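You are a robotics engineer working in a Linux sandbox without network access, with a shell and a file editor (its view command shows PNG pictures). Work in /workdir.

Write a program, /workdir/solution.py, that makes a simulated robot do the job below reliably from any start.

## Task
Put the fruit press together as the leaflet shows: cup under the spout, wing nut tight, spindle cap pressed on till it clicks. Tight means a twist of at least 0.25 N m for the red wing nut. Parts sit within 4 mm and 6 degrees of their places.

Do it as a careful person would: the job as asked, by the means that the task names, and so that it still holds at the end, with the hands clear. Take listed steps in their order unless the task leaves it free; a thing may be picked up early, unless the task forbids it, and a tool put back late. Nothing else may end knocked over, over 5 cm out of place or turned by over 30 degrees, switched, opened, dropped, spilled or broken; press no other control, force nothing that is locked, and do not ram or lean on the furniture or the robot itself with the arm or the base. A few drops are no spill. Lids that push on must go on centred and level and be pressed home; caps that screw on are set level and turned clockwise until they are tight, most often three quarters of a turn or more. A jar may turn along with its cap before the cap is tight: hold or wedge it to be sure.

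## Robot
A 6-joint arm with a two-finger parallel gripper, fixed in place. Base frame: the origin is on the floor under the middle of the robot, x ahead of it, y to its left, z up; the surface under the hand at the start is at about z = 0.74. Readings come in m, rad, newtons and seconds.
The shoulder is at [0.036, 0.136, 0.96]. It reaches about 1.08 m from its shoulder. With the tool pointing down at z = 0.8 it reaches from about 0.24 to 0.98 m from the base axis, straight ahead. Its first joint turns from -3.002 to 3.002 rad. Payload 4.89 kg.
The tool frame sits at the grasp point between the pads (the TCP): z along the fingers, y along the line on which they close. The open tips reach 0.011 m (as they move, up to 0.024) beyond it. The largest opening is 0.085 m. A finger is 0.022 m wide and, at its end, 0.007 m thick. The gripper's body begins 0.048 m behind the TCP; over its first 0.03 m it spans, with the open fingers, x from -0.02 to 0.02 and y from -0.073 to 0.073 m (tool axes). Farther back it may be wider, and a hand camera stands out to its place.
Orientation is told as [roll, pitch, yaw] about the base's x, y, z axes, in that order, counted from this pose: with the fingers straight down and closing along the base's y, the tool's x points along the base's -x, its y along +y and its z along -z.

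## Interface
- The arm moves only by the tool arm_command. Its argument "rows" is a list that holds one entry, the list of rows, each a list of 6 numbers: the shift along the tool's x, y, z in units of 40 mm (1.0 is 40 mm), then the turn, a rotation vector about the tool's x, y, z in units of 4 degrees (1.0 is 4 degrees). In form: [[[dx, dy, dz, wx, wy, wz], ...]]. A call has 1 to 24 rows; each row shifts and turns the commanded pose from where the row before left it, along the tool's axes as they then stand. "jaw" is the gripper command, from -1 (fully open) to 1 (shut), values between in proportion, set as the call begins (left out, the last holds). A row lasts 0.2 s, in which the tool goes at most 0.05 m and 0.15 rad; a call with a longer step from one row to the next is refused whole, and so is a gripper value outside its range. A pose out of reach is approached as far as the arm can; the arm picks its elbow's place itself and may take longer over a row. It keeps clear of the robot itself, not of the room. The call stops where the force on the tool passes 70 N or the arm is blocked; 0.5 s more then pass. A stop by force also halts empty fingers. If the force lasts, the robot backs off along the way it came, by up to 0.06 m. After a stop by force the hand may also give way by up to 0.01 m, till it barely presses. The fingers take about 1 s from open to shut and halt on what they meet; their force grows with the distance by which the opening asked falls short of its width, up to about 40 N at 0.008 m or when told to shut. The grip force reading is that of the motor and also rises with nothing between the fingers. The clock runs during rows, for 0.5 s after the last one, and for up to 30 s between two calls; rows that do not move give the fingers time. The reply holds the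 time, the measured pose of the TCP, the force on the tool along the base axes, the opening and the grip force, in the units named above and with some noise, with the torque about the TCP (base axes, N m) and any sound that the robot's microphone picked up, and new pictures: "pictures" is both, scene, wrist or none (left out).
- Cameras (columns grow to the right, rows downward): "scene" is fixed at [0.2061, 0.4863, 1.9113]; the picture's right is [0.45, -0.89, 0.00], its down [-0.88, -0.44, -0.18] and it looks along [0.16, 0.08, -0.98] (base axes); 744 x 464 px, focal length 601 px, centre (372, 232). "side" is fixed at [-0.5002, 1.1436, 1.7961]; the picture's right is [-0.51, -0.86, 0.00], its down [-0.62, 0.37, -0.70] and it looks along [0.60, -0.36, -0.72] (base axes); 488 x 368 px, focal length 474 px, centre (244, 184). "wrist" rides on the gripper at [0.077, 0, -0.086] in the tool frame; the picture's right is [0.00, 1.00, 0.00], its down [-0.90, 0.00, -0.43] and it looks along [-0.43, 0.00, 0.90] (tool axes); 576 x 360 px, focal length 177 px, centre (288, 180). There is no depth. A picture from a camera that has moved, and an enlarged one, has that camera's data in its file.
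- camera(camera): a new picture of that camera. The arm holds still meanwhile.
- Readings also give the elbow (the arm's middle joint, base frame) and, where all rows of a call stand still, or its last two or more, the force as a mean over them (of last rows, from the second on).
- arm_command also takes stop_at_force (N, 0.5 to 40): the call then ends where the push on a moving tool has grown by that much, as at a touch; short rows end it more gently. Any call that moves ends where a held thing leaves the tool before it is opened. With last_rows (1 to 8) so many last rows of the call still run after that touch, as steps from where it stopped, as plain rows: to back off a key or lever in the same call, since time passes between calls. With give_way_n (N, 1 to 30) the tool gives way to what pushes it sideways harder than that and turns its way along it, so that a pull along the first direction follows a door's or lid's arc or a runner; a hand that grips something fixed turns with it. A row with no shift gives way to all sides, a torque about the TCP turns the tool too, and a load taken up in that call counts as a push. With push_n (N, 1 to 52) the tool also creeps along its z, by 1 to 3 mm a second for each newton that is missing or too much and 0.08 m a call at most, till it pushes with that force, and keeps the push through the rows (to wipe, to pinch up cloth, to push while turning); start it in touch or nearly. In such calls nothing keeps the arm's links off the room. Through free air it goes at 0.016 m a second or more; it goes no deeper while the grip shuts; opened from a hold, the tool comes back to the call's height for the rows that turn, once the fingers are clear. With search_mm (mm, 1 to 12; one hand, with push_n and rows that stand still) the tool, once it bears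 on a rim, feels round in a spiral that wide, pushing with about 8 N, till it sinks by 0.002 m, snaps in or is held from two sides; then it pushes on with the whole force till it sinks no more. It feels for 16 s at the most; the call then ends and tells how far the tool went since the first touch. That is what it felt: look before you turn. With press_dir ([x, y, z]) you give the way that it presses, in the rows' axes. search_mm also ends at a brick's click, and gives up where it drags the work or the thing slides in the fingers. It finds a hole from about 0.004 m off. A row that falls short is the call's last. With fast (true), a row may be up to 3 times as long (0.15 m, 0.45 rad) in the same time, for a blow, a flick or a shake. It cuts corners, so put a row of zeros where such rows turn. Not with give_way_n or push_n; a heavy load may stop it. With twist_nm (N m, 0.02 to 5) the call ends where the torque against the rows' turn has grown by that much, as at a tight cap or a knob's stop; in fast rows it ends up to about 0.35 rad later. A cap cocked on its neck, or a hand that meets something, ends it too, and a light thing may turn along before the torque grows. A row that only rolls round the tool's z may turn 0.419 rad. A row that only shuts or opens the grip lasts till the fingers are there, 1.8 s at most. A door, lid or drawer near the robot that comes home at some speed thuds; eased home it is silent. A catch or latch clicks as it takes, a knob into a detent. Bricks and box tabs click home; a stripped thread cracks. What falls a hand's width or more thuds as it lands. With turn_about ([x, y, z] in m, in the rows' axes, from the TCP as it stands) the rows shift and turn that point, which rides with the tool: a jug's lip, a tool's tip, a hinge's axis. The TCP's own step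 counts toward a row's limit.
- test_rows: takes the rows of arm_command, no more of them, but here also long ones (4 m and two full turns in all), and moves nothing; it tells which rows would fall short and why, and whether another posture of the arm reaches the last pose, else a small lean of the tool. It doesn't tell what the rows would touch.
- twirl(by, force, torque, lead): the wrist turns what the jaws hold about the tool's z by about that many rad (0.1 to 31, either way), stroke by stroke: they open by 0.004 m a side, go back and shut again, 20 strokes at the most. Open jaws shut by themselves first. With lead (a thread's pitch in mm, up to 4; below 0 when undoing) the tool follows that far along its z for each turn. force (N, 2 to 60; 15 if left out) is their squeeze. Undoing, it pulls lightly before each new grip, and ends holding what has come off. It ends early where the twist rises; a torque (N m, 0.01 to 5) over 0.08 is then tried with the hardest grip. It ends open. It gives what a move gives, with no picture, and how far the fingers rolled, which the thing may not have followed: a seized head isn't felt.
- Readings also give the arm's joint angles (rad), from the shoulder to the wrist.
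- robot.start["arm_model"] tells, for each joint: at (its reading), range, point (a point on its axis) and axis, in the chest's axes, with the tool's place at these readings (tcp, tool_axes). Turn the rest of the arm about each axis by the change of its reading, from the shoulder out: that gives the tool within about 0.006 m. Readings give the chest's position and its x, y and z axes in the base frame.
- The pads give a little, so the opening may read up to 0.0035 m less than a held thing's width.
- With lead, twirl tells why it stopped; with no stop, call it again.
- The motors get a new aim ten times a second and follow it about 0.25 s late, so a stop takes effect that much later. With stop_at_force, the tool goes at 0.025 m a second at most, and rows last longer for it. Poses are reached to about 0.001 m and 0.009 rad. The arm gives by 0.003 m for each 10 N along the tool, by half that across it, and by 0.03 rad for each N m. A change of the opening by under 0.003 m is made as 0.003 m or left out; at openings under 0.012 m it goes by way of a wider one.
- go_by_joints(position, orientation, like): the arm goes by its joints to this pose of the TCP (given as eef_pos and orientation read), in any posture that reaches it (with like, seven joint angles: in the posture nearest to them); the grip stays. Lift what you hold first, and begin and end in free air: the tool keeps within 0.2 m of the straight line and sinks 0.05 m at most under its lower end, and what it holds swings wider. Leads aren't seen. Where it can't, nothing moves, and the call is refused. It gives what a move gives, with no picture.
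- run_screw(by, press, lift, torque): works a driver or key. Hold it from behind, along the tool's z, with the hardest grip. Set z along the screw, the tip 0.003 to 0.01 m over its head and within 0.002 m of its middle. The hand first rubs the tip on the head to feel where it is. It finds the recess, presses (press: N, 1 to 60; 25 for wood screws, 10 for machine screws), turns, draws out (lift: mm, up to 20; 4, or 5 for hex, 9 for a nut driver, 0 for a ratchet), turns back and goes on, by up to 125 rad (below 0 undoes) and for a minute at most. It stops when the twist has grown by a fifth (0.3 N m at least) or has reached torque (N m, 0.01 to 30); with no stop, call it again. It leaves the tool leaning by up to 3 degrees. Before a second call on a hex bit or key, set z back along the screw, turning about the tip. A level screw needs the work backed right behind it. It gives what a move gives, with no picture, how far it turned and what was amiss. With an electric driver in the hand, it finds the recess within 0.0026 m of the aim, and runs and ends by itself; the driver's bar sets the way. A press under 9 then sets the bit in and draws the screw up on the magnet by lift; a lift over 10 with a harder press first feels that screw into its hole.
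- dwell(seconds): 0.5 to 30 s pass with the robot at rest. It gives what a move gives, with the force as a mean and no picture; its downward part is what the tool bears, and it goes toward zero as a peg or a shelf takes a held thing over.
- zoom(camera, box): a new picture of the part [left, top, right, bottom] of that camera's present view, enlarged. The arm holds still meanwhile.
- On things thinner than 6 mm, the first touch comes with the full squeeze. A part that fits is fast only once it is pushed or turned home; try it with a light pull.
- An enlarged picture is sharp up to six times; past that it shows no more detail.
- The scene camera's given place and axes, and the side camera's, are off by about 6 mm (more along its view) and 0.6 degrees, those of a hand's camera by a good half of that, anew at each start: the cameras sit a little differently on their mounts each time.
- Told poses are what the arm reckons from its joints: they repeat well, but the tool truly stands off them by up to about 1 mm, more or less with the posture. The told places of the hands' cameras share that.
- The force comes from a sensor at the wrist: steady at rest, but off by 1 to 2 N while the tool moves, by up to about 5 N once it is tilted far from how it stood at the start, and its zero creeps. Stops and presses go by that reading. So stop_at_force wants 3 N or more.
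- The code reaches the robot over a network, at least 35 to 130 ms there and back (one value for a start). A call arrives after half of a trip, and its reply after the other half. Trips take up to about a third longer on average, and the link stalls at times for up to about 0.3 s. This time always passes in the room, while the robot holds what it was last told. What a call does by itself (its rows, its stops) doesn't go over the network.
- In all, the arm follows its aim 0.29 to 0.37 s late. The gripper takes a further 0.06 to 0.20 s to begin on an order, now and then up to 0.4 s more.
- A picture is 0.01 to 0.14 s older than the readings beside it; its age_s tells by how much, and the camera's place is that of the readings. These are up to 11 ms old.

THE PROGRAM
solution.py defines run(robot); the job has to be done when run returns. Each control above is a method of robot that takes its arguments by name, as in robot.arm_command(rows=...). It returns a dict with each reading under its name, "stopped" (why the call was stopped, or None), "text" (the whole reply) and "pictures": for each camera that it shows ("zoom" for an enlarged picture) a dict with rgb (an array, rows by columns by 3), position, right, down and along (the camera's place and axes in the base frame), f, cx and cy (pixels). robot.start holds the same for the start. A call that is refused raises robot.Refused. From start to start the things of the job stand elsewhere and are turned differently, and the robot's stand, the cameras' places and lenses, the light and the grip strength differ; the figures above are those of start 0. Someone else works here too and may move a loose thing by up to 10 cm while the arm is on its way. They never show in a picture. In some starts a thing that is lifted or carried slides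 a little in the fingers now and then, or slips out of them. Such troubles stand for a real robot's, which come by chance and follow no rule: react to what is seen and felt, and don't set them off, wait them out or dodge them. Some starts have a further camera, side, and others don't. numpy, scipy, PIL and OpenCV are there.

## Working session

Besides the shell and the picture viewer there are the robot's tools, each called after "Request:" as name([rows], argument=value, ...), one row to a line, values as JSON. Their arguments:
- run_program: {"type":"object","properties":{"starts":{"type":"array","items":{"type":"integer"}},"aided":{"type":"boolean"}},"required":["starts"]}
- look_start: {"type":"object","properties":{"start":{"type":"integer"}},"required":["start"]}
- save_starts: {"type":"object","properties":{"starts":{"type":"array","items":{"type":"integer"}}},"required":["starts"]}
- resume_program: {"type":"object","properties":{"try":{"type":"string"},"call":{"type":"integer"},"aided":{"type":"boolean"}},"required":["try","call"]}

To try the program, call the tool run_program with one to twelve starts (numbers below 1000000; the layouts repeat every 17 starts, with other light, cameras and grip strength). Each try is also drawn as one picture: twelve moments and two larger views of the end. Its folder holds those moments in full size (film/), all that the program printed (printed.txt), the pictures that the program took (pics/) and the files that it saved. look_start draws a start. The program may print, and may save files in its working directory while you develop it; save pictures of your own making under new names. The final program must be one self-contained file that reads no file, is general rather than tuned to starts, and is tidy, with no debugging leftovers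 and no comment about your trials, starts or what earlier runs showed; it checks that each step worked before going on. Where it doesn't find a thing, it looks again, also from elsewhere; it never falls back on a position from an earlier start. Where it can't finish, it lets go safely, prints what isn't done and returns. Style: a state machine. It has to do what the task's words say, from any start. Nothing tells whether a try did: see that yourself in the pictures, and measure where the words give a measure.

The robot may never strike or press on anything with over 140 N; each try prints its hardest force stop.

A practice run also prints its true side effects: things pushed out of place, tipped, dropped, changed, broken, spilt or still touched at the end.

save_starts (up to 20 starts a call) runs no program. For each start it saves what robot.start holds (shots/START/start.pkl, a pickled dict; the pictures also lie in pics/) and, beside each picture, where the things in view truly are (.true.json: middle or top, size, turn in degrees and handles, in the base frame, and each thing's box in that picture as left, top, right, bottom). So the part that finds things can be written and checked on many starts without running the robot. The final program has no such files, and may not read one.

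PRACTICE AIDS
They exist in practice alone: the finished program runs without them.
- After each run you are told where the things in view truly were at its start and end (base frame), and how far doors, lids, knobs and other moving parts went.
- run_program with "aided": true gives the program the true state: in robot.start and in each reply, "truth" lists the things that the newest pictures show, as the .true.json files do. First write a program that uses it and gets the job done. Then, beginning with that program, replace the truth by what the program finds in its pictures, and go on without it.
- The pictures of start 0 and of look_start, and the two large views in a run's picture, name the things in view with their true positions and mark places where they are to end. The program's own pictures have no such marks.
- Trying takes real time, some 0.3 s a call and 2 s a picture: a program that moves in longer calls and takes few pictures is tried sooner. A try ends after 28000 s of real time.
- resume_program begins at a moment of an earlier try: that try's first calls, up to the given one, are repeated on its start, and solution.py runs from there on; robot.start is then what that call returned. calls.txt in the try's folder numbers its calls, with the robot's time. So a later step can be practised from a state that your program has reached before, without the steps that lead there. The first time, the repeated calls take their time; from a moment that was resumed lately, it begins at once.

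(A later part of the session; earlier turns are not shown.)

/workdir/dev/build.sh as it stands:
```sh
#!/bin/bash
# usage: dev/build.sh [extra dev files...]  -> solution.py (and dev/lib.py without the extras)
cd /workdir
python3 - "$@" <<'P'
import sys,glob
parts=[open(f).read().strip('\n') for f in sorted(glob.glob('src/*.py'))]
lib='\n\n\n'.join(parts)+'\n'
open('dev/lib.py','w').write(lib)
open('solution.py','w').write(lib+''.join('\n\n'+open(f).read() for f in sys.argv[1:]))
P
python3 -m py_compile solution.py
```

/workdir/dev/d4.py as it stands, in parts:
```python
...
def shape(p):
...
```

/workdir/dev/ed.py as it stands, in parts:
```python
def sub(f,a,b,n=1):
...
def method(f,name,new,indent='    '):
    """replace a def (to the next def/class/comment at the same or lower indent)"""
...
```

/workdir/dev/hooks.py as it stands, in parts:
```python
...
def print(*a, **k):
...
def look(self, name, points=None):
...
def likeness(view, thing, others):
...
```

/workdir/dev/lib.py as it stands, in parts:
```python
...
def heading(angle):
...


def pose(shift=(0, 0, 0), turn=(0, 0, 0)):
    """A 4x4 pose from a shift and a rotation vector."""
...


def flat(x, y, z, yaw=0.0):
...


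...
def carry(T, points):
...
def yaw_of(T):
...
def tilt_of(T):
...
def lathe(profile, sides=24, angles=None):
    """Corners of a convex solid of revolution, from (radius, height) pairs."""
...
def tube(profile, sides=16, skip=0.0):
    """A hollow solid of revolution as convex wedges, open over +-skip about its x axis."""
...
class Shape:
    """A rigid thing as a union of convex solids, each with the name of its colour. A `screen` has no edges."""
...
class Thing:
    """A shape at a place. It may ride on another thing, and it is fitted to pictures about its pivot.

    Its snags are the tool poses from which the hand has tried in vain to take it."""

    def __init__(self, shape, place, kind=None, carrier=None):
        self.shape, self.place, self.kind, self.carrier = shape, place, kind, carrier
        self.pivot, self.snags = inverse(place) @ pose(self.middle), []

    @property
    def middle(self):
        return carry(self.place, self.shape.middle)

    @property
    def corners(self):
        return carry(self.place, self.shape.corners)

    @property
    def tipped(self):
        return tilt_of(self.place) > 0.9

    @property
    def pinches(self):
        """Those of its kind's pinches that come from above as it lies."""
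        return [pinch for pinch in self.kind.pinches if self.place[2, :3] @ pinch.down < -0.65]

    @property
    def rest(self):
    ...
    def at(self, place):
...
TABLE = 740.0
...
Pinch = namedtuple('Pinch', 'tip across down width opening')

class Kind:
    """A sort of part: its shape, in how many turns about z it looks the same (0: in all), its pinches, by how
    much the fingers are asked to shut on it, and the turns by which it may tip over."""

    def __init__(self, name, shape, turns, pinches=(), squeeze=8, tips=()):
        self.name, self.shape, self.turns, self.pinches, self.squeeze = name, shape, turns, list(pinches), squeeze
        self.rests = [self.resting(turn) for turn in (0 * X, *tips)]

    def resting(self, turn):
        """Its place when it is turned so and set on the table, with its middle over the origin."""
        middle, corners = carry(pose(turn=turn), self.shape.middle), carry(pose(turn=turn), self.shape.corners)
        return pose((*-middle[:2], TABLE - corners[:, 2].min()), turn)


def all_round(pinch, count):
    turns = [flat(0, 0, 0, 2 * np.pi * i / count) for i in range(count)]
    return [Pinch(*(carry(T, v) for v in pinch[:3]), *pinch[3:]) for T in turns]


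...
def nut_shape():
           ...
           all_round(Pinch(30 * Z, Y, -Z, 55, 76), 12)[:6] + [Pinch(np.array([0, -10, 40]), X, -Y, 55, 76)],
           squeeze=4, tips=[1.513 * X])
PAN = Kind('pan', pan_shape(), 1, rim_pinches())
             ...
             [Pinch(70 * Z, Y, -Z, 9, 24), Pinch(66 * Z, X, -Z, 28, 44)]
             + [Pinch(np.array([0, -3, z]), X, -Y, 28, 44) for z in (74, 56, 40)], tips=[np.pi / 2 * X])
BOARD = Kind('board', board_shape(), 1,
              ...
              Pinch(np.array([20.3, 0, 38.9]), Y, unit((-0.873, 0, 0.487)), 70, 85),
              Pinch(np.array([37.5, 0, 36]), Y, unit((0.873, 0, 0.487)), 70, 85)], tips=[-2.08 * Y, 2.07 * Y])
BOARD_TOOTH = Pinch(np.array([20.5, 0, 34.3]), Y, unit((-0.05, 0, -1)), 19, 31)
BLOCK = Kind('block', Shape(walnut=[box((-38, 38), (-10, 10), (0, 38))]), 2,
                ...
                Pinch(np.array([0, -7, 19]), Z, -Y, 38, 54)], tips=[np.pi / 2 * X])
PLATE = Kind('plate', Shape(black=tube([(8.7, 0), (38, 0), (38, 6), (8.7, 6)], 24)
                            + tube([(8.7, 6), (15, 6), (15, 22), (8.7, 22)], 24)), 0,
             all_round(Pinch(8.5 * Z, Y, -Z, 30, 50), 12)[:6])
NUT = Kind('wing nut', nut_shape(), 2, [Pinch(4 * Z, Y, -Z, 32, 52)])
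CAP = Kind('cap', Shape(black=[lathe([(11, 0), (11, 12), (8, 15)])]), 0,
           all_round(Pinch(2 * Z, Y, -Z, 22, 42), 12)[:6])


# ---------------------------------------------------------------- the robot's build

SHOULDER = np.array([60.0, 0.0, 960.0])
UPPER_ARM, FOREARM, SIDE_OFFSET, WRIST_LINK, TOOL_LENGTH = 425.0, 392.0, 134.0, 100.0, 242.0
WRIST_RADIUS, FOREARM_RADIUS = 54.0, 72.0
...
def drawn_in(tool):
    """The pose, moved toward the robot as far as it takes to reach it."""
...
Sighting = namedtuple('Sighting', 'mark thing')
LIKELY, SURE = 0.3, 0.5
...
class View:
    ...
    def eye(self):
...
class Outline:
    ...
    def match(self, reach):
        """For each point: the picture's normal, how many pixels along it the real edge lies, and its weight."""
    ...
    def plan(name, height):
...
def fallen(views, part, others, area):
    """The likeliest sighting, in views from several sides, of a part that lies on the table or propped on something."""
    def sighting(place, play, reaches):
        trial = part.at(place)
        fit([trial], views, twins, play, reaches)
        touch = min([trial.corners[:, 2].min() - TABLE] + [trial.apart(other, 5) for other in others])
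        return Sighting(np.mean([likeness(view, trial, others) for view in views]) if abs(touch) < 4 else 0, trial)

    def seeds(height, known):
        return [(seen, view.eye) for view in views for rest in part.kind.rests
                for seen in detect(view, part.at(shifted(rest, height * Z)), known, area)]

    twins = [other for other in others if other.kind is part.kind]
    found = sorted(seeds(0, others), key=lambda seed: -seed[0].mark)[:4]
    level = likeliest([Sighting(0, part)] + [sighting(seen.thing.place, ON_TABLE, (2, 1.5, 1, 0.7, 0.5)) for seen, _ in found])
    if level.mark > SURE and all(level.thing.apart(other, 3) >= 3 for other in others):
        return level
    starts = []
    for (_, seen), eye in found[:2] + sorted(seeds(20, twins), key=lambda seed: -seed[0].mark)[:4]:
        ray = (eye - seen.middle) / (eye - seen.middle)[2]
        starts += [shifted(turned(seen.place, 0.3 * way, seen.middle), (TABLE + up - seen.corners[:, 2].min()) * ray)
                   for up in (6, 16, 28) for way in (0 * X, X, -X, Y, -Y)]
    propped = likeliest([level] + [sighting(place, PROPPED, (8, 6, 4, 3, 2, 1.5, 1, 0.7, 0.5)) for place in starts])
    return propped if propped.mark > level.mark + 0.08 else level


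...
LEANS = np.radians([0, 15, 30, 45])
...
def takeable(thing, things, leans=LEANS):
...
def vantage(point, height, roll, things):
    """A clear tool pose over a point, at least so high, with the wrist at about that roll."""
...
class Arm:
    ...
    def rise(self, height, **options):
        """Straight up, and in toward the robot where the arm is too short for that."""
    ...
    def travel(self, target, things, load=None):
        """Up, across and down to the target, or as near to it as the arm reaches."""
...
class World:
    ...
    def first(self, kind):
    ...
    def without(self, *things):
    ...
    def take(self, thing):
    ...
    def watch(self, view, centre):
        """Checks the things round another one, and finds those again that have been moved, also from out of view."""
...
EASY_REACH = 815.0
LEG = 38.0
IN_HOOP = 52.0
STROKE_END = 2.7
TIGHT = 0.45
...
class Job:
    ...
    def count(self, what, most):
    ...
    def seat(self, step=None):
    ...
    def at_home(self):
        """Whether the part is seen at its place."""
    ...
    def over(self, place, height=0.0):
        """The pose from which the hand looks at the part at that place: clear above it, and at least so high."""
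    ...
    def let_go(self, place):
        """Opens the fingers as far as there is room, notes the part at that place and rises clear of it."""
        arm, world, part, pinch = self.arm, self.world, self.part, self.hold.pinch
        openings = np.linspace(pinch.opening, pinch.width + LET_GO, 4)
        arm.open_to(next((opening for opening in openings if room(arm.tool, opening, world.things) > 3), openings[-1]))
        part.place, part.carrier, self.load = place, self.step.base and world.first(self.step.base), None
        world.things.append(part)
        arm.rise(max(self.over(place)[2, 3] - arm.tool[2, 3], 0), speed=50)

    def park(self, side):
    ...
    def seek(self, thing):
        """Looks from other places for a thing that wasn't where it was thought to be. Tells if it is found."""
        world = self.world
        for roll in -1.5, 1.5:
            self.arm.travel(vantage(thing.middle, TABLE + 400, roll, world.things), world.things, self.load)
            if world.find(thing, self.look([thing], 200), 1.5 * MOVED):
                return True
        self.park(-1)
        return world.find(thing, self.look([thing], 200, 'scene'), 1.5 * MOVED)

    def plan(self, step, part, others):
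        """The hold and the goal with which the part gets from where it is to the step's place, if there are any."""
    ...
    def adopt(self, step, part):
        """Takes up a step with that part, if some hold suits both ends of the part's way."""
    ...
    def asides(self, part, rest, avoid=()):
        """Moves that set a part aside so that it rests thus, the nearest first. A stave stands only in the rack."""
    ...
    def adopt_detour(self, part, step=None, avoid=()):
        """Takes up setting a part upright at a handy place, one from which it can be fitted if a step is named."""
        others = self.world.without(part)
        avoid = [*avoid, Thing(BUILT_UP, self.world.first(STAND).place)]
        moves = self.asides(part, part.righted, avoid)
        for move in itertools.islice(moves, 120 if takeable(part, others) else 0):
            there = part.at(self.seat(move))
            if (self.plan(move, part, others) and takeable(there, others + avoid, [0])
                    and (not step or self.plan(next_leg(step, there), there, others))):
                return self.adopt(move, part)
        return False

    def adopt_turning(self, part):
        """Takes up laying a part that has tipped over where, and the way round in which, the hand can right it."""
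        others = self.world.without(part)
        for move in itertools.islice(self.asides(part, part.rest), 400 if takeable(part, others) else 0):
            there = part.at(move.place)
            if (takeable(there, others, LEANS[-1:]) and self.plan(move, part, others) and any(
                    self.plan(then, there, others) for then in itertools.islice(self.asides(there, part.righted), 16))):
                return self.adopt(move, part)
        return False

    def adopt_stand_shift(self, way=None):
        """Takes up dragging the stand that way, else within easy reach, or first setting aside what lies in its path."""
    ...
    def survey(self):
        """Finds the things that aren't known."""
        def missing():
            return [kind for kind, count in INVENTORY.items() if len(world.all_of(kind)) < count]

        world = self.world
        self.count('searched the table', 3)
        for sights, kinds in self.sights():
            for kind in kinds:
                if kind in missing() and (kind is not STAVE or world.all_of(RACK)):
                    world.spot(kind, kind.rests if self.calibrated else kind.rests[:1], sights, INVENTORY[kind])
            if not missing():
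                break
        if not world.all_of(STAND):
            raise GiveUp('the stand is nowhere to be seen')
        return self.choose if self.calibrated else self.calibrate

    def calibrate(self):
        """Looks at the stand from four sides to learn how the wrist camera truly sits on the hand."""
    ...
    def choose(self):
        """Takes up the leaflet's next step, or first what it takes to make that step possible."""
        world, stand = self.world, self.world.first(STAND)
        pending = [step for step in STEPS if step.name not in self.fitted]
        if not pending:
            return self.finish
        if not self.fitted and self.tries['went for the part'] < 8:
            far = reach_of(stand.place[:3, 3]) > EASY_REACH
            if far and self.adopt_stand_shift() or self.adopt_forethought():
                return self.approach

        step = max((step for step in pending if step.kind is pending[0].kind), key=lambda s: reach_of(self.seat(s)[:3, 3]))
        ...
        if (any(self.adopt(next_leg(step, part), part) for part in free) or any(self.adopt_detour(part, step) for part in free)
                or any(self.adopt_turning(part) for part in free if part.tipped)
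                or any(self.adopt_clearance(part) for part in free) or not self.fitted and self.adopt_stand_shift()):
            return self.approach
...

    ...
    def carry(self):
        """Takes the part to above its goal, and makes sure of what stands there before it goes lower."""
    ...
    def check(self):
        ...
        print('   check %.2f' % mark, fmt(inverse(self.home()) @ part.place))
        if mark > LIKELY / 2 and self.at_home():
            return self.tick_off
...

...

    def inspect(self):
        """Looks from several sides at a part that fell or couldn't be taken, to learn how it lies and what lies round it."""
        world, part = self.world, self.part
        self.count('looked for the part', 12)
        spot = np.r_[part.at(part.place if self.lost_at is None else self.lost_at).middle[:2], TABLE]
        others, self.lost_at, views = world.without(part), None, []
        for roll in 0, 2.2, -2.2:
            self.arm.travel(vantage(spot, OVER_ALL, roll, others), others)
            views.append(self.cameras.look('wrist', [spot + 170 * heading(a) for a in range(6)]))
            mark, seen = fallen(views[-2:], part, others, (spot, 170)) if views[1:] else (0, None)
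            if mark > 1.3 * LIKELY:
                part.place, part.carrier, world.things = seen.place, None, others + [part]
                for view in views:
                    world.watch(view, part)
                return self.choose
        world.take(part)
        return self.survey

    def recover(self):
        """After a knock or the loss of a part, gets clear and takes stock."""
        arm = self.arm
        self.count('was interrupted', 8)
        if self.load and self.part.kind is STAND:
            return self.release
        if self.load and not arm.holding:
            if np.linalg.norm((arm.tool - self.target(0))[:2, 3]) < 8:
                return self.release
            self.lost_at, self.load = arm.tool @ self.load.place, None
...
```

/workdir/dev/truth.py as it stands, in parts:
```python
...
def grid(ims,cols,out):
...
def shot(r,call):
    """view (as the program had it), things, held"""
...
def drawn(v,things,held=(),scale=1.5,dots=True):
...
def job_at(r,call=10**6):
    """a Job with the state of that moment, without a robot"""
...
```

View /workdir/pics/m1.png

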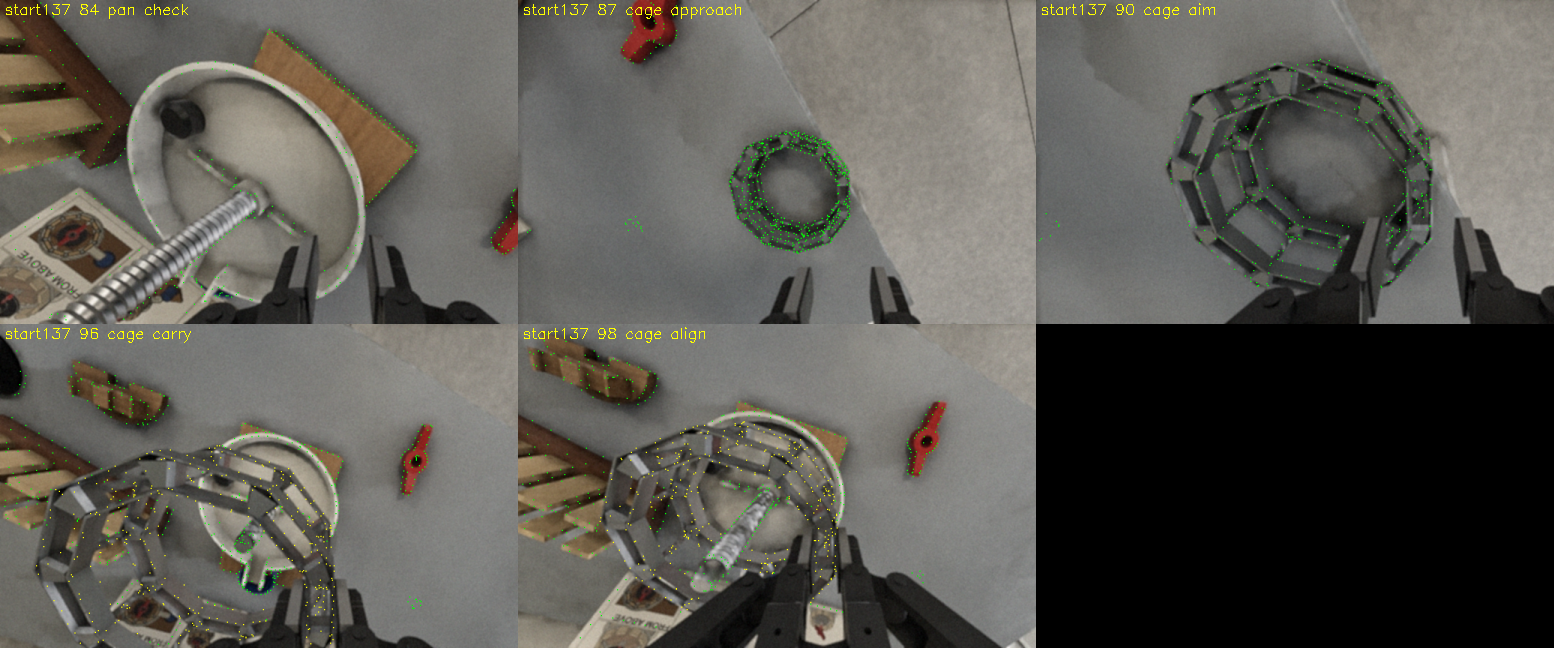

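```bash
cd /workdir && sed -n 3,36p runs/034_start137/log.txt | cut -c1-250; cd dev; python3 mm.py 3 0.9 034_start137:15-34 034_start137:58-66
```

```text
   #6 t35.0 jaw=-1.00 z330.2 F [-0.2, 0.6, 0.2] M [-0.09, -0.02, 0.01] w85.3/0N 
 CALIBRATE #5-15 cpu6.5 stand:0.58,0.56,0.56,0.52 cam[1.9 0.2 -2.2 | -0.3 0.3 0.2] stand[337.2 679.6 740.0 | 0.0 -0.0 52.1] Tstand(-1.0 -0.3 -0.0 0 t0)
~cap CHOOSE #15-15 cpu2.7 pitch 15 tip [0. 0. 2.] roll 0.6/2.3
   #16 t64.0 jaw=0.02 z269.9 F [0.4, 0.7, 0.3] M [-0.08, 0.07, 0.0] w41.5/0N 
~cap APPROACH #15-18 cpu2.0 cap:0.57 stand:0.45,0.45,0.26,0.12 pan:0.63 wing nut:0.00 dpan[-2.6 0.6 0.0 | -0.0 0.0 0.2] dcap[-0.4 -2.0 -0.0 | 0.0 0.0 0.0] Tstand(-1.0 -0.3 -0.0 0 t0)
   #20 t75.3 stop_at_force=6.00 z65.5 F [0.6, 0.1, -0.6] M [-0.03, 0.11, 0.01] w41.5/0N 
~cap AIM #18-21 cpu0.1 cap:0.75 dcap[0.3 0.0 -0.0 | -0.0 0.0 0.0] Tstand(-1.0 -0.3 -0.0 0 t0)
   #23 t79.0 stop_at_force=4.00 z28.1 F [0.7, 0.7, 0.0] M [-0.08, 0.11, 0.02] w41.5/0N 
   #24 t81.1 jaw=0.65 z28.2 F [0.6, 0.4, -0.2] M [-0.05, 0.11, 0.01] w22.0/29N 
~cap GRASP #21-25 cpu0.0
   #26 t85.1 z245.9 F [0.9, 0.4, -0.1] M [-0.06, 0.12, -0.01] w14.7/0N heard: thud stopped in row 10: the held thing left the tool; the commanded pose is now the measured one STOP
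~cap CARRY #25-26 cpu0.1
~cap RECOVER #26-27 cpu0.0
~cap RETRIEVE #27-27 cpu0.0
~cap INSPECT #27-34 cpu8.6 cap:0.47,0.46,0.46,0.46 pan:0.63,0.63,0.62,0.53 dpan[0.2 -0.3 0.0 | -0.0 -0.0 -0.1] dcap[-77.0 121.2 0.0 | -0.0 -0.0 0.4] Tstand(-1.0 -0.3 -0.0 0 t0)
cup CHOOSE #34-34 cpu0.4 pitch -0 tip [ 0.  0. 30.] roll 0.2/-2.2
   #35 t112.5 jaw=-0.78 z228.8 F [-0.1, 0.5, -0.2] M [-0.06, -0.01, 0.0] w76.5/0N 
cup APPROACH #34-37 cpu1.8 cup:0.32,0.32,0.32,0.12 stand:0.48,0.48,0.41,0.23 board:0.57 block:0.62 dcup[0.3 -0.8 -0.0 | 0.0 0.0 0.0] dboard[0.1 -1.1 -0.0 | 0.0 -0.0 0.3] dblock[1.2 0.3 -0.0 | 0.0 0.0 -0.4] Tstand(-1.0 -0.3 -0.0 0 t0) Tcup(-0.8 -0.5 -
   #39 t123.2 stop_at_force=6.00 z97.2 F [0.4, 0.4, 0.4] M [-0.05, 0.06, 0.0] w76.5/0N 
cup AIM #37-40 cpu0.2 cup:0.84 dcup[0.6 0.5 0.0 | 0.0 -0.0 0.0] Tstand(-1.0 -0.3 -0.0 0 t0) Tcup(-0.2 0.0 -0.0 -0 t0)
   #42 t127.0 stop_at_force=4.00 z50.1 F [0.1, 0.3, 0.2] M [-0.04, 0.02, 0.0] w76.5/0N 
   #43 t129.1 jaw=-0.19 z50.3 F [-0.1, 0.3, 0.5] M [-0.05, -0.01, 0.0] w55.3/18N 
cup GRASP #40-44 cpu0.0
cup CARRY #44-47 cpu0.3 stand:0.58 Tstand(-1.0 -0.3 -0.0 0 t0) Tcup(-1.0 1.4 0.0 0 t0)
cup ALIGN #47-49 cpu1.0 stand:0.34 dstand[0.4 -0.2 -0.1 | -0.1 -0.1 -0.0] slide[0.1 0.0 -0.3 | 0.1 0.2 0.0] Tstand(-0.6 -0.1 -0.1 0 t0) Tcup(-1.6 0.6 0.1 -0 t0)
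   #50 t143.8 stop_at_force=5.00 z121.3 F [-0.1, 0.3, -0.3] M [-0.03, -0.02, -0.01] w55.3/18N 
   #52 t149.2 stop_at_force=5.00 z83.7 F [0.1, 0.7, 0.0] M [-0.1, 0.02, 0.0] w55.3/18N 
   #54 t152.3 stop_at_force=5.00 z66.4 F [0.4, 0.6, 1.4] M [-0.07, 0.07, -0.01] w55.3/18N stopped in row 13: touch STOP
   short 0.4 [0.0 0.0 0.0 | 0.0 0.0 0.0]
cup INSERT #49-54 cpu0.0 Tstand(-0.6 -0.1 -0.1 0 t0) Tcup(-0.1 1.1 0.6 -0 t0)
   #55 t153.6 stop_at_force=12.00 z67.2 F [0.3, 0.5, -0.2] M [-0.07, 0.06, -0.01] w55.3/17N 
cup DRAG #54-55 cpu0.0
   #56 t154.9 jaw=-0.78 z67.1 F [0.1, 0.5, 0.5] M [-0.08, 0.04, -0.01] w76.5/0N 
cup RELEASE #55-57 cpu0.0
```

View /workdir/pics/m1.png

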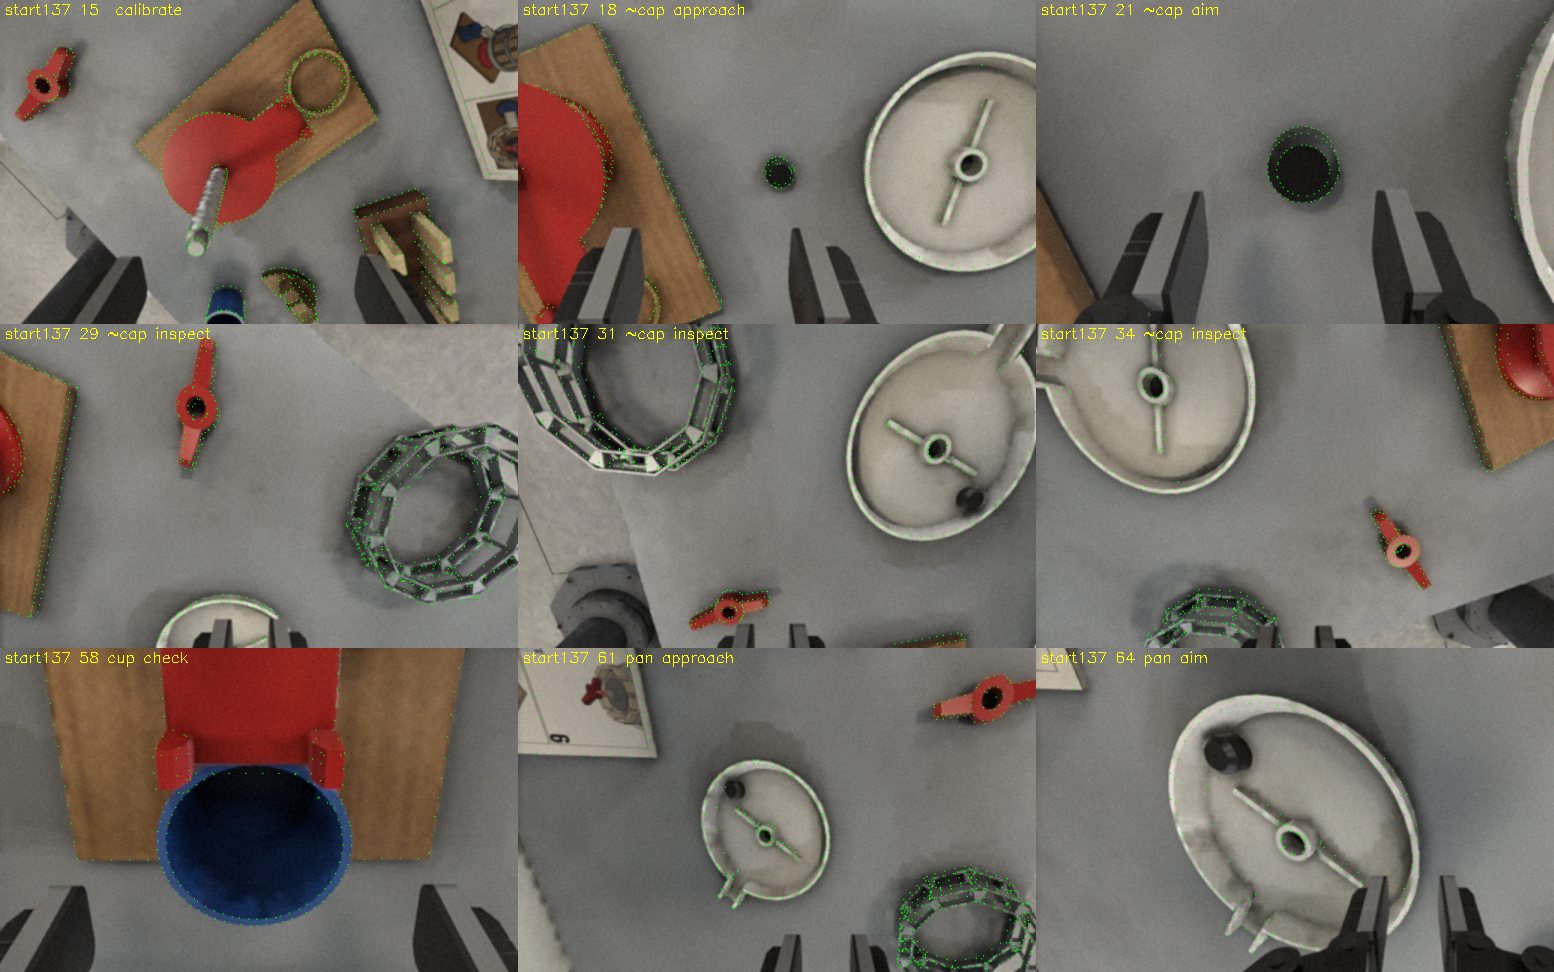

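```bash
cd /workdir && python3 - <<'E'
import re,glob,collections
D=collections.defaultdict(list)
for f in sorted(glob.glob('runs/02[4-8]*/log.txt')+glob.glob('runs/034*/log.txt')):
    L=open(f).read().split('\n')
    for a,b in zip(L,L[1:]):
        if a.startswith('   check'): D[re.sub(r' ?\d+$','',b.split(' CHECK')[0])].append((float(a.split()[1]),f[5:17]))
    for l in L:
        m=re.match(r'[~^]?(.*?) ?\d* (INSPECT|AIM) #\S+ cpu\S+ ([a-z ]+):([\d.]+)',l)
        if m: D[m[2]+' '+m[3]].append((float(m[4]),f[5:17]))
for k,v in D.items(): v.sort(); print(k,len(v),[x[0] for x in v[:7]],v[len(v)//2][0],v[0][1])
E
grep -h "left the tool" runs/034*/log.txt | cut -c1-130; grep -h INSPECT runs/034*/log.txt | cut -c1-330 | sed 's/Tstand([^)]*)//'
```

```text
cup 31 [0.58, 0.6, 0.61, 0.61, 0.64, 0.66, 0.7] 0.89 034_start127
pan 29 [0.45, 0.51, 0.52, 0.52, 0.54, 0.55, 0.56] 0.63 028_start140
cage 29 [0.21, 0.35, 0.36, 0.36, 0.36, 0.37, 0.38] 0.4 034_start137
stave 281 [0.5, 0.54, 0.55, 0.59, 0.62, 0.62, 0.63] 0.79 026_start124
board 53 [0.29, 0.29, 0.33, 0.33, 0.36, 0.36, 0.36] 0.51 024_start112
block 60 [0.53, 0.61, 0.62, 0.64, 0.65, 0.67, 0.68] 0.77 026_start121
plate 24 [0.7, 0.7, 0.7, 0.7, 0.72, 0.73, 0.74] 0.76 024_start110
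wing nut 24 [0.54, 0.58, 0.65, 0.67, 0.69, 0.71, 0.71] 0.8 024_start112
cap 24 [0.63, 0.63, 0.63, 0.64, 0.64, 0.65, 0.66] 0.7 024_start112
AIM wing nut 342 [0.0, 0.67, 0.67, 0.68, 0.69, 0.7, 0.71] 0.79 034_start131
AIM stand 6 [0.49, 0.51, 0.52, 0.53, 0.54, 0.55] 0.53 028_start139
AIM cup 32 [0.01, 0.61, 0.71, 0.75, 0.76, 0.82, 0.83] 0.87 034_start130
AIM pan 53 [0.43, 0.45, 0.45, 0.46, 0.46, 0.47, 0.47] 0.58 028_start140
AIM cage 32 [0.03, 0.31, 0.36, 0.37, 0.37, 0.38, 0.38] 0.44 034_start129
AIM stave 281 [0.51, 0.55, 0.56, 0.57, 0.58, 0.62, 0.63] 0.86 024_start116
AIM board 124 [0.52, 0.54, 0.56, 0.57, 0.58, 0.59, 0.61] 0.72 026_start123
AIM block 55 [0.0, 0.62, 0.68, 0.69, 0.7, 0.71, 0.72] 0.83 026_start119
AIM plate 25 [0.7, 0.72, 0.73, 0.74, 0.75, 0.75, 0.76] 0.78 034_start127
AIM cap 27 [0.71, 0.74, 0.74, 0.75, 0.75, 0.76, 0.77] 0.79 034_start129
INSPECT block 1 [0.75] 0.75 034_start127
INSPECT cage 2 [0.5, 0.51] 0.51 034_start129
INSPECT board 5 [0.6, 0.64, 0.68, 0.74, 0.79] 0.68 034_start129
INSPECT plate 1 [0.79] 0.79 034_start130
INSPECT cap 1 [0.47] 0.47 034_start137
   #438 t831.9 z202.3 F [0.0, 0.6, -0.6] M [-0.08, -0.02, 0.0] w12.8/0N stopped in row 4: the held thing left the tool; the comman
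   #93 t214.6 z101.9 F [0.1, 0.1, 0.1] M [-0.02, 0.0, -0.01] w5.9/0N stopped in row 5: the held thing left the tool; the commanded
   #118 t274.7 z321.5 F [-0.9, 0.5, -0.1] M [-0.08, -0.12, -0.01] w5.9/0N heard: thud stopped in row 7: the held thing left the to
   #417 t825.0 z252.8 F [0.0, -0.4, 0.1] M [0.03, -0.01, 0.01] w62.0/0N heard: thud stopped in row 8: the held thing left the tool
   #448 t881.9 z253.4 F [0.9, -0.7, -0.1] M [0.09, 0.12, 0.02] w19.9/0N heard: thud stopped in row 10: the held thing left the too
   #342 t659.9 z252.9 F [0.4, 0.2, -0.7] M [-0.04, 0.07, 0.0] w61.6/0N heard: thud stopped in row 6: the held thing left the tool;
   #26 t85.1 z245.9 F [0.9, 0.4, -0.1] M [-0.06, 0.12, -0.01] w14.7/0N heard: thud stopped in row 10: the held thing left the tool
   #316 t630.8 z285.5 F [-0.5, -0.4, -0.3] M [0.09, -0.07, 0.0] w12.4/0N heard: thud stopped in row 8: the held thing left the too
block 1 INSPECT #439-443 cpu2.2 block:0.75,0.75,0.75,0.58 dblock[3.7 3.3 -0.0 | -0.0 -0.0 -3.8]  Tcage(-0.1 -1.3 0.6 0 t0) Tblock(-0.6 -0.4 0.0 -0 t0)
cage INSPECT #94-98 cpu22.4 cage:0.51,0.50,0.50,0.49 stand:0.04,0.00 cap:0.50,0.15,0.00 dcap[1.1 -1.1 -0.0 | -0.0 -0.0 0.0] dcage[-0.4 -0.5 -0.0 | -0.0 0.0 -35.5]  Tcage(-0.5 1.1 -0.0 1 t0)
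cage INSPECT #118-122 cpu23.9 cage:0.50,0.50,0.50,0.49 stand:0.18,0.00 cap:0.57,0.22,0.20,0.18 dcap[0.6 0.6 -0.0 | -0.0 -0.0 0.0] dcage[15.7 2.2 -0.0 | 0.0 0.0 5.9]  Tcage(-1.0 0.9 -0.0 0 t0)
^board INSPECT #418-422 cpu11.6 board:0.60,0.60,0.59,0.47 block:0.68,0.64,0.50,0.49 dblock[0.7 0.4 -0.0 | 0.0 -0.0 -0.5] dblock[0.3 0.8 -0.0 | -0.0 0.0 -1.0] dboard[-21.7 0.7 -0.0 | 0.0 -0.0 -11.9]  Tcage(0.3 -0.4 -0.1 0 t0) Tpan(-0.3 0.2 -0.1 1 t0)
plate INSPECT #449-453 cpu1.3 plate:0.79,0.78,0.78,0.69 rack:0.90,0.61 drack[-0.4 0.3 0.0 | 0.0 -0.0 -0.0] dplate[5.0 93.0 -0.0 | -0.0 0.0 0.5]  Tcage(-0.9 -0.3 -0.0 1 t0)
^board INSPECT #343-347 cpu11.7 board:0.64,0.63,0.62,0.60 rack:0.81,0.61 block:0.71,0.09,0.04,0.00 drack[-0.6 -0.0 0.0 | -0.0 -0.0 0.1] dblock[-1.0 0.8 -0.0 | 0.0 -0.0 0.0] dboard[-3.1 15.7 -0.0 | -0.0 -0.0 -25.6]  Tcage(-0.7 1.9 -0.2 1 t0) Tpan(-0.7 -0.2 -0.3 -0 t0) Tboard(-0.1 0.2 0.0 -0 t0)
~cap INSPECT #27-34 cpu8.6 cap:0.47,0.46,0.46,0.46 pan:0.63,0.63,0.62,0.53 dpan[0.2 -0.3 0.0 | -0.0 -0.0 -0.1] dcap[-77.0 121.2 0.0 | -0.0 -0.0 0.4] 
^board INSPECT #317-321 cpu11.7 board:0.79,0.78,0.78,0.74 rack:0.82,0.82,0.65,0.64 plate:0.57,0.08 dplate[-0.2 -0.7 -0.0 | 0.0 0.0 0.0] dboard[-1.0 -1.0 0.0 | -0.0 0.0 -0.2] dboard[-3.4 -9.7 53.5 | -59.9 106.4 35.6]  Tcage(1.5 1.1 -0.0 -0 t0) Tpan(0.2 0.1 -0.0 -1 t0)
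~board INSPECT #385-389 cpu10.8 board:0.74,0.74,0.73,0.68 rack:0.68,0.67,0.67,0.50 plate:0.60,0.36,0.35,0.13 dplate[0.2 -0.0 -0.0 | 0.0 0.0 0.0] dboard[-0.3 0.1 0.6 | 9.4 -0.0 5.1]  Tcage(2.5 2.8 -0.0 -1 t0) Tpan(1.5 -0.6 -0.0 -1 t0)
~board INSPECT #409-413 cpu13.4 board:0.68,0.67,0.67,0.66 rack:0.70,0.69,0.66,0.63 plate:0.61,0.38,0.36,0.11 dplate[0.1 0.0 -0.0 | 0.0 0.0 0.0] dboard[15.4 -2.7 -20.6 | -0.8 -28.6 3.3]  Tcage(2.5 2.8 -0.0 -1 t0) Tpan(1.5 -0.6 -0.0 -1 t0) Tboard(0.4 0.6 0.0 0 t0)
```

```bash
cd /workdir/dev && cat > _e.py <<'E'
from ed import *
s=open('/workdir/'+G).read()
a=s.index('    @property\n    def rest(self)'); b=s.index('    @property\n    def bottom')
s=s[:a]+'''    @property
    def lie(self):
        """Which of its kind's rests is most like the way it lies."""
        return np.argmax([rest[2, :3] @ self.place[2, :3] for rest in self.kind.rests])

    @property
    def astray(self):
        """Whether it has fallen over, or on something that isn't meant to bear it."""
        return not self.carrier and (tilt_of(self.place) > 0.1 or self.place[2, 3] > TABLE + 2.5)

'''+s[b:]
open('/workdir/'+G,'w').write(s)
s=open('/workdir/'+M).read()
a=s.index('class Kind:'); b=s.index('def all_round')
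s=s[:a]+'''class Kind:
    """A sort of part: its shape, in how many turns about z it looks the same (0: in all), its pinches, and by how
    much the fingers are asked to shut on it.

    Each of its tips is a turn by which it may fall over, and the turn at which the hand then lets go of it again.
    What is left of its tilt there, it loses by itself or in a further move."""

    def __init__(self, name, shape, turns, pinches=(), squeeze=8, tips=()):
        def resting(turn):
            middle, corners = carry(pose(turn=turn), shape.middle), carry(pose(turn=turn), shape.corners)
            return pose((*-middle[:2], TABLE - corners[:, 2].min()), turn)

        self.name, self.shape, self.turns, self.pinches, self.squeeze = name, shape, turns, list(pinches), squeeze
        self.rests, self.rightings = zip(*(map(resting, tip) for tip in [(0 * X, 0 * X), *tips]))


'''+s[b:]
a=s.index("PLATE = Kind(")
s=s[:a]+'''PLATE = Kind('plate', Shape(black=tube([(8.7, 0), (38, 0), (38, 6), (8.7, 6)], 24)
                            + tube([(8.7, 6), (15, 6), (15, 22), (8.7, 22)], 24)), 0,
             all_round(Pinch(8.5 * Z, Y, -Z, 30, 50), 12)[:6] + all_round(Pinch(14 * Z, Y, Z, 76, 85), 12)[:6],
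             tips=[(np.pi * Y, 1.3 * Y)])
NUT = Kind('wing nut', nut_shape(), 2,
           [Pinch(4 * Z, Y, -Z, 32, 52), Pinch(np.array([0, 2, 10]), Z, -Y, 20, 36), Pinch(10 * Z, Y, Z, 32, 42)],
           tips=[(np.pi / 2 * X, 0.72 * X), (2.64 * X, 1.3 * Y), (np.pi * X, 1.3 * Y)])
CAP = Kind('cap', Shape(black=[lathe([(11, 0), (11, 12), (8, 15)])]), 0,
           all_round(Pinch(2 * Z, Y, -Z, 22, 42), 12)[:6] + all_round(Pinch(np.array([0, 4, 13]), X, Z, 22, 38), 12)
           + [Pinch(np.array([0, -9, 14.5]), X, -Y, 22, 38), Pinch(np.array([0, -7, 7.5]), Z, -Y, 15, 28)],
           tips=[(np.pi / 2 * X, 0 * X), (np.pi * X, np.pi / 2 * X)])
'''
s=s.replace("tips=[1.513 * X]","tips=[(1.513 * X, 0 * X)]").replace("tips=[np.pi / 2 * X]","tips=[(np.pi / 2 * X, 0 * X)]")
s=s.replace("70, 85)], tips=[-2.08 * Y, 2.07 * Y])","70, 85)],\n             tips=[(-2.08 * Y, -0.5 * Y), (2.07 * Y, 0.5 * Y)])")
open('/workdir/'+M,'w').write(s)
sub(J,"self.asides(part, part.righted, avoid)","self.asides(part, part.kind.rightings[part.lie], avoid)")
sub(J,'''            there = part.at(self.seat(move))
            if (self.plan(move, part, others) and takeable''','''            there = part.at(self.seat(move))
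            if tilt_of(there.place) > 0.1:
                there = part.at(flat(*there.middle[:2], 0, yaw_of(there.place)) @ part.kind.rests[0])
            if (self.plan(move, part, others) and takeable''')
method(J,'adopt_turning','''
    def adopt_turning(self, part):
        """Takes up laying a part that has tipped over where, and the way round in which, the hand can right it."""
        others, rest, righting = self.world.without(part), part.kind.rests[part.lie], part.kind.rightings[part.lie]
        for move in itertools.islice(self.asides(part, rest), 400 if part.tipped and takeable(part, others) else 0):
            there = part.at(move.place)
            if (takeable(there, others, LEANS[-1:]) and self.plan(move, part, others)
                    and any(self.plan(then, there, others) for then in itertools.islice(self.asides(there, righting), 16))):
                return self.adopt(move, part)
        return False
''')
sub(J,'''        if not self.fitted and self.tries['went for the part'] < 8:
''','''        if any(self.adopt_detour(thing) or self.adopt_turning(thing) for thing in world.things if thing.astray):
            return self.approach
        if not self.fitted and self.tries['went for the part'] < 8:
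''')
sub(J,'''                or any(self.adopt_turning(part) for part in free if part.tipped)
''','')
sub(J,'''        world = self.world
        self.count('searched the table', 3)
''','''        world, known = self.world, list(self.world.things)
        self.count('searched the table', 3)
''')
sub(J,'''        return self.choose if self.calibrated else self.calibrate

''','''        if not self.calibrated:
            return self.calibrate
        self.part = next((thing for thing in world.without(*known) if thing.kind.rests[1:] and not thing.carrier), None)
        return self.inspect if self.part else self.choose

''')
method(J,'inspect','''
    def inspect(self):
        """Looks from several sides, first from afar, at a part that fell or couldn't be taken, to learn how it lies."""
        world, part = self.world, self.part
        self.count('looked for the part', 12)
        spot = part.middle
        if self.lost_at is not None:
            way = (part.at(self.lost_at).middle - spot) * (X + Y)
            spot = spot + way * max(0.5, 1 - LOSS_LAG / np.linalg.norm(way + Z))
        others, self.lost_at = world.without(part), None
        for radius, height, rolls in (200, 280, (0, 2.2, -2.2)), (part.shape.radius + 30, 150, (-2.2, -0.4, 1.5)):
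            spot, views = np.r_[spot[:2], TABLE], []
            for roll in rolls:
                self.arm.travel(vantage(spot, TABLE + height, roll, others), others)
                views.append(self.cameras.look('wrist', [spot + radius * heading(a) for a in range(6)]))
            mark, seen = fallen(views, part, others, (spot, radius))
            if mark < LIKELY:
                break
            spot = seen.middle
        if mark < 1.3 * LIKELY:
            world.take(part)
            return self.survey
        part.place, part.carrier, world.things = seen.place, None, others + [part]
        for view in views:
            world.watch(view, part)
        return self.choose
''')
sub(J,"LEG = 38.0\n","LEG = 38.0\nLOSS_LAG = 70.0\n")
sub(J,"if mark > LIKELY / 2 and self.at_home():","if mark > 0.8 * LIKELY and self.at_home():")
sub(J,'''        arm.rise(max(self.over(place)[2, 3] - arm.tool[2, 3], 0), speed=50)
''','''        if part.astray:
            arm.move(drawn_in(arm.tool @ pose(-45 * Z)), speed=40)
        arm.rise(max(self.over(place)[2, 3] - arm.tool[2, 3], 0), speed=50)
''')
sub(V,'''        return Sighting(np.mean([likeness(view, trial, others) for view in views]) if abs(touch) < 4 else 0, trial)
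''','''        marks = sorted(likeness(view, trial, others) for view in views) if -2.5 < touch < 4 else [0]
        return Sighting(np.mean(marks[-2:]), trial)
''')
sub(V,"    found = sorted(seeds(0, others), key=lambda seed: -seed[0].mark)[:4]","    found = sorted(seeds(0, others), key=lambda seed: -seed[0].mark)[:8]")
E
python3 _e.py; cd ..; dev/build.sh dev/hooks.py; cd dev; cat > _t.py <<'E'
from truth import *
import time
for k in (CAP,NUT,PLATE):
    for r in k.rests:
        t=Thing(k.shape,r,k); print(k.name,t.lie,np.degrees(tilt_of(k.rightings[t.lie])),len(t.pinches),np.sort(t.corners[:,2]-TABLE)[:8])
V=[shot('034_start137',c) for c in (29,31,34)]
v,T,H=V[0]; T=[t for t in T if t.kind is not CAP]; part=Thing(CAP.shape,np.eye(4),CAP)
t0=time.time(); m,s=fallen([x[0] for x in V],part,T,(np.array([200,840,740.]),200)); print(m,s.middle,np.degrees(tilt_of(s.place)),time.time()-t0)
V=[shot('034_start137',c) for c in (61,64)]
v,T,H=V[1]; T=[t for t in T if t.kind is not CAP]
t0=time.time(); m,s=fallen([x[0] for x in V],part,T,(s.middle,50)); print(m,s.middle,np.degrees(tilt_of(s.place)),time.time()-t0)
grid([drawn(x[0],T+[s]) for x in V],2,'/workdir/pics/m1.png')
j=job_at('034_start137',34); c=j.world.first(CAP); c.place=s.place; t0=time.time(); print(j.choose().__name__,j.part.kind.name,j.step.place,j.hold.pinch,j.hold.pitch,time.time()-t0)
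E
python3 _t.py
```

```text
cap 0 0.0 6 [0. 0. 0. 0. 0. 0. 0. 0.]
cap 1 0.0 2 [0.   0.   0.38 0.38 0.38 0.38 1.48 1.48]
cap 2 90.0 12 [0. 0. 0. 0. 0. 0. 0. 0.]
wing nut 0 0.0 1 [0. 0. 0. 0. 0. 0. 0. 0.]
wing nut 1 41.252961249419265 1 [0.   0.   0.   0.   0.55 0.55 0.55 0.55]
wing nut 2 74.48451336700703 1 [0.   0.   0.01 0.01 0.28 0.28 0.28 0.28]
wing nut 3 74.48451336700703 1 [0. 0. 0. 0. 2. 2. 2. 2.]
plate 0 0.0 6 [0. 0. 0. 0. 0. 0. 0. 0.]
plate 1 74.48451336700703 6 [0. 0. 0. 0. 0. 0. 0. 0.]
0.2675044254168405 [ 23.93 809.9  763.7 ] 93.58046354034158 12.443573951721191
0.3420093165764314 [ 21.63 846.14 768.49] 84.45365043120184 4.291794538497925
approach cap [[  0.97   0.    -0.25  95.03]
 [ -0.25   0.    -0.97 806.58]
 [  0.     1.     0.   751.06]
 [  0.     0.     0.     1.  ]] Pinch(tip=array([ 0. , -7. ,  7.5]), across=array([0., 0., 1.]), down=array([-0., -1., -0.]), width=15, opening=28) -0.2617993877991494 17.58987331390381
```

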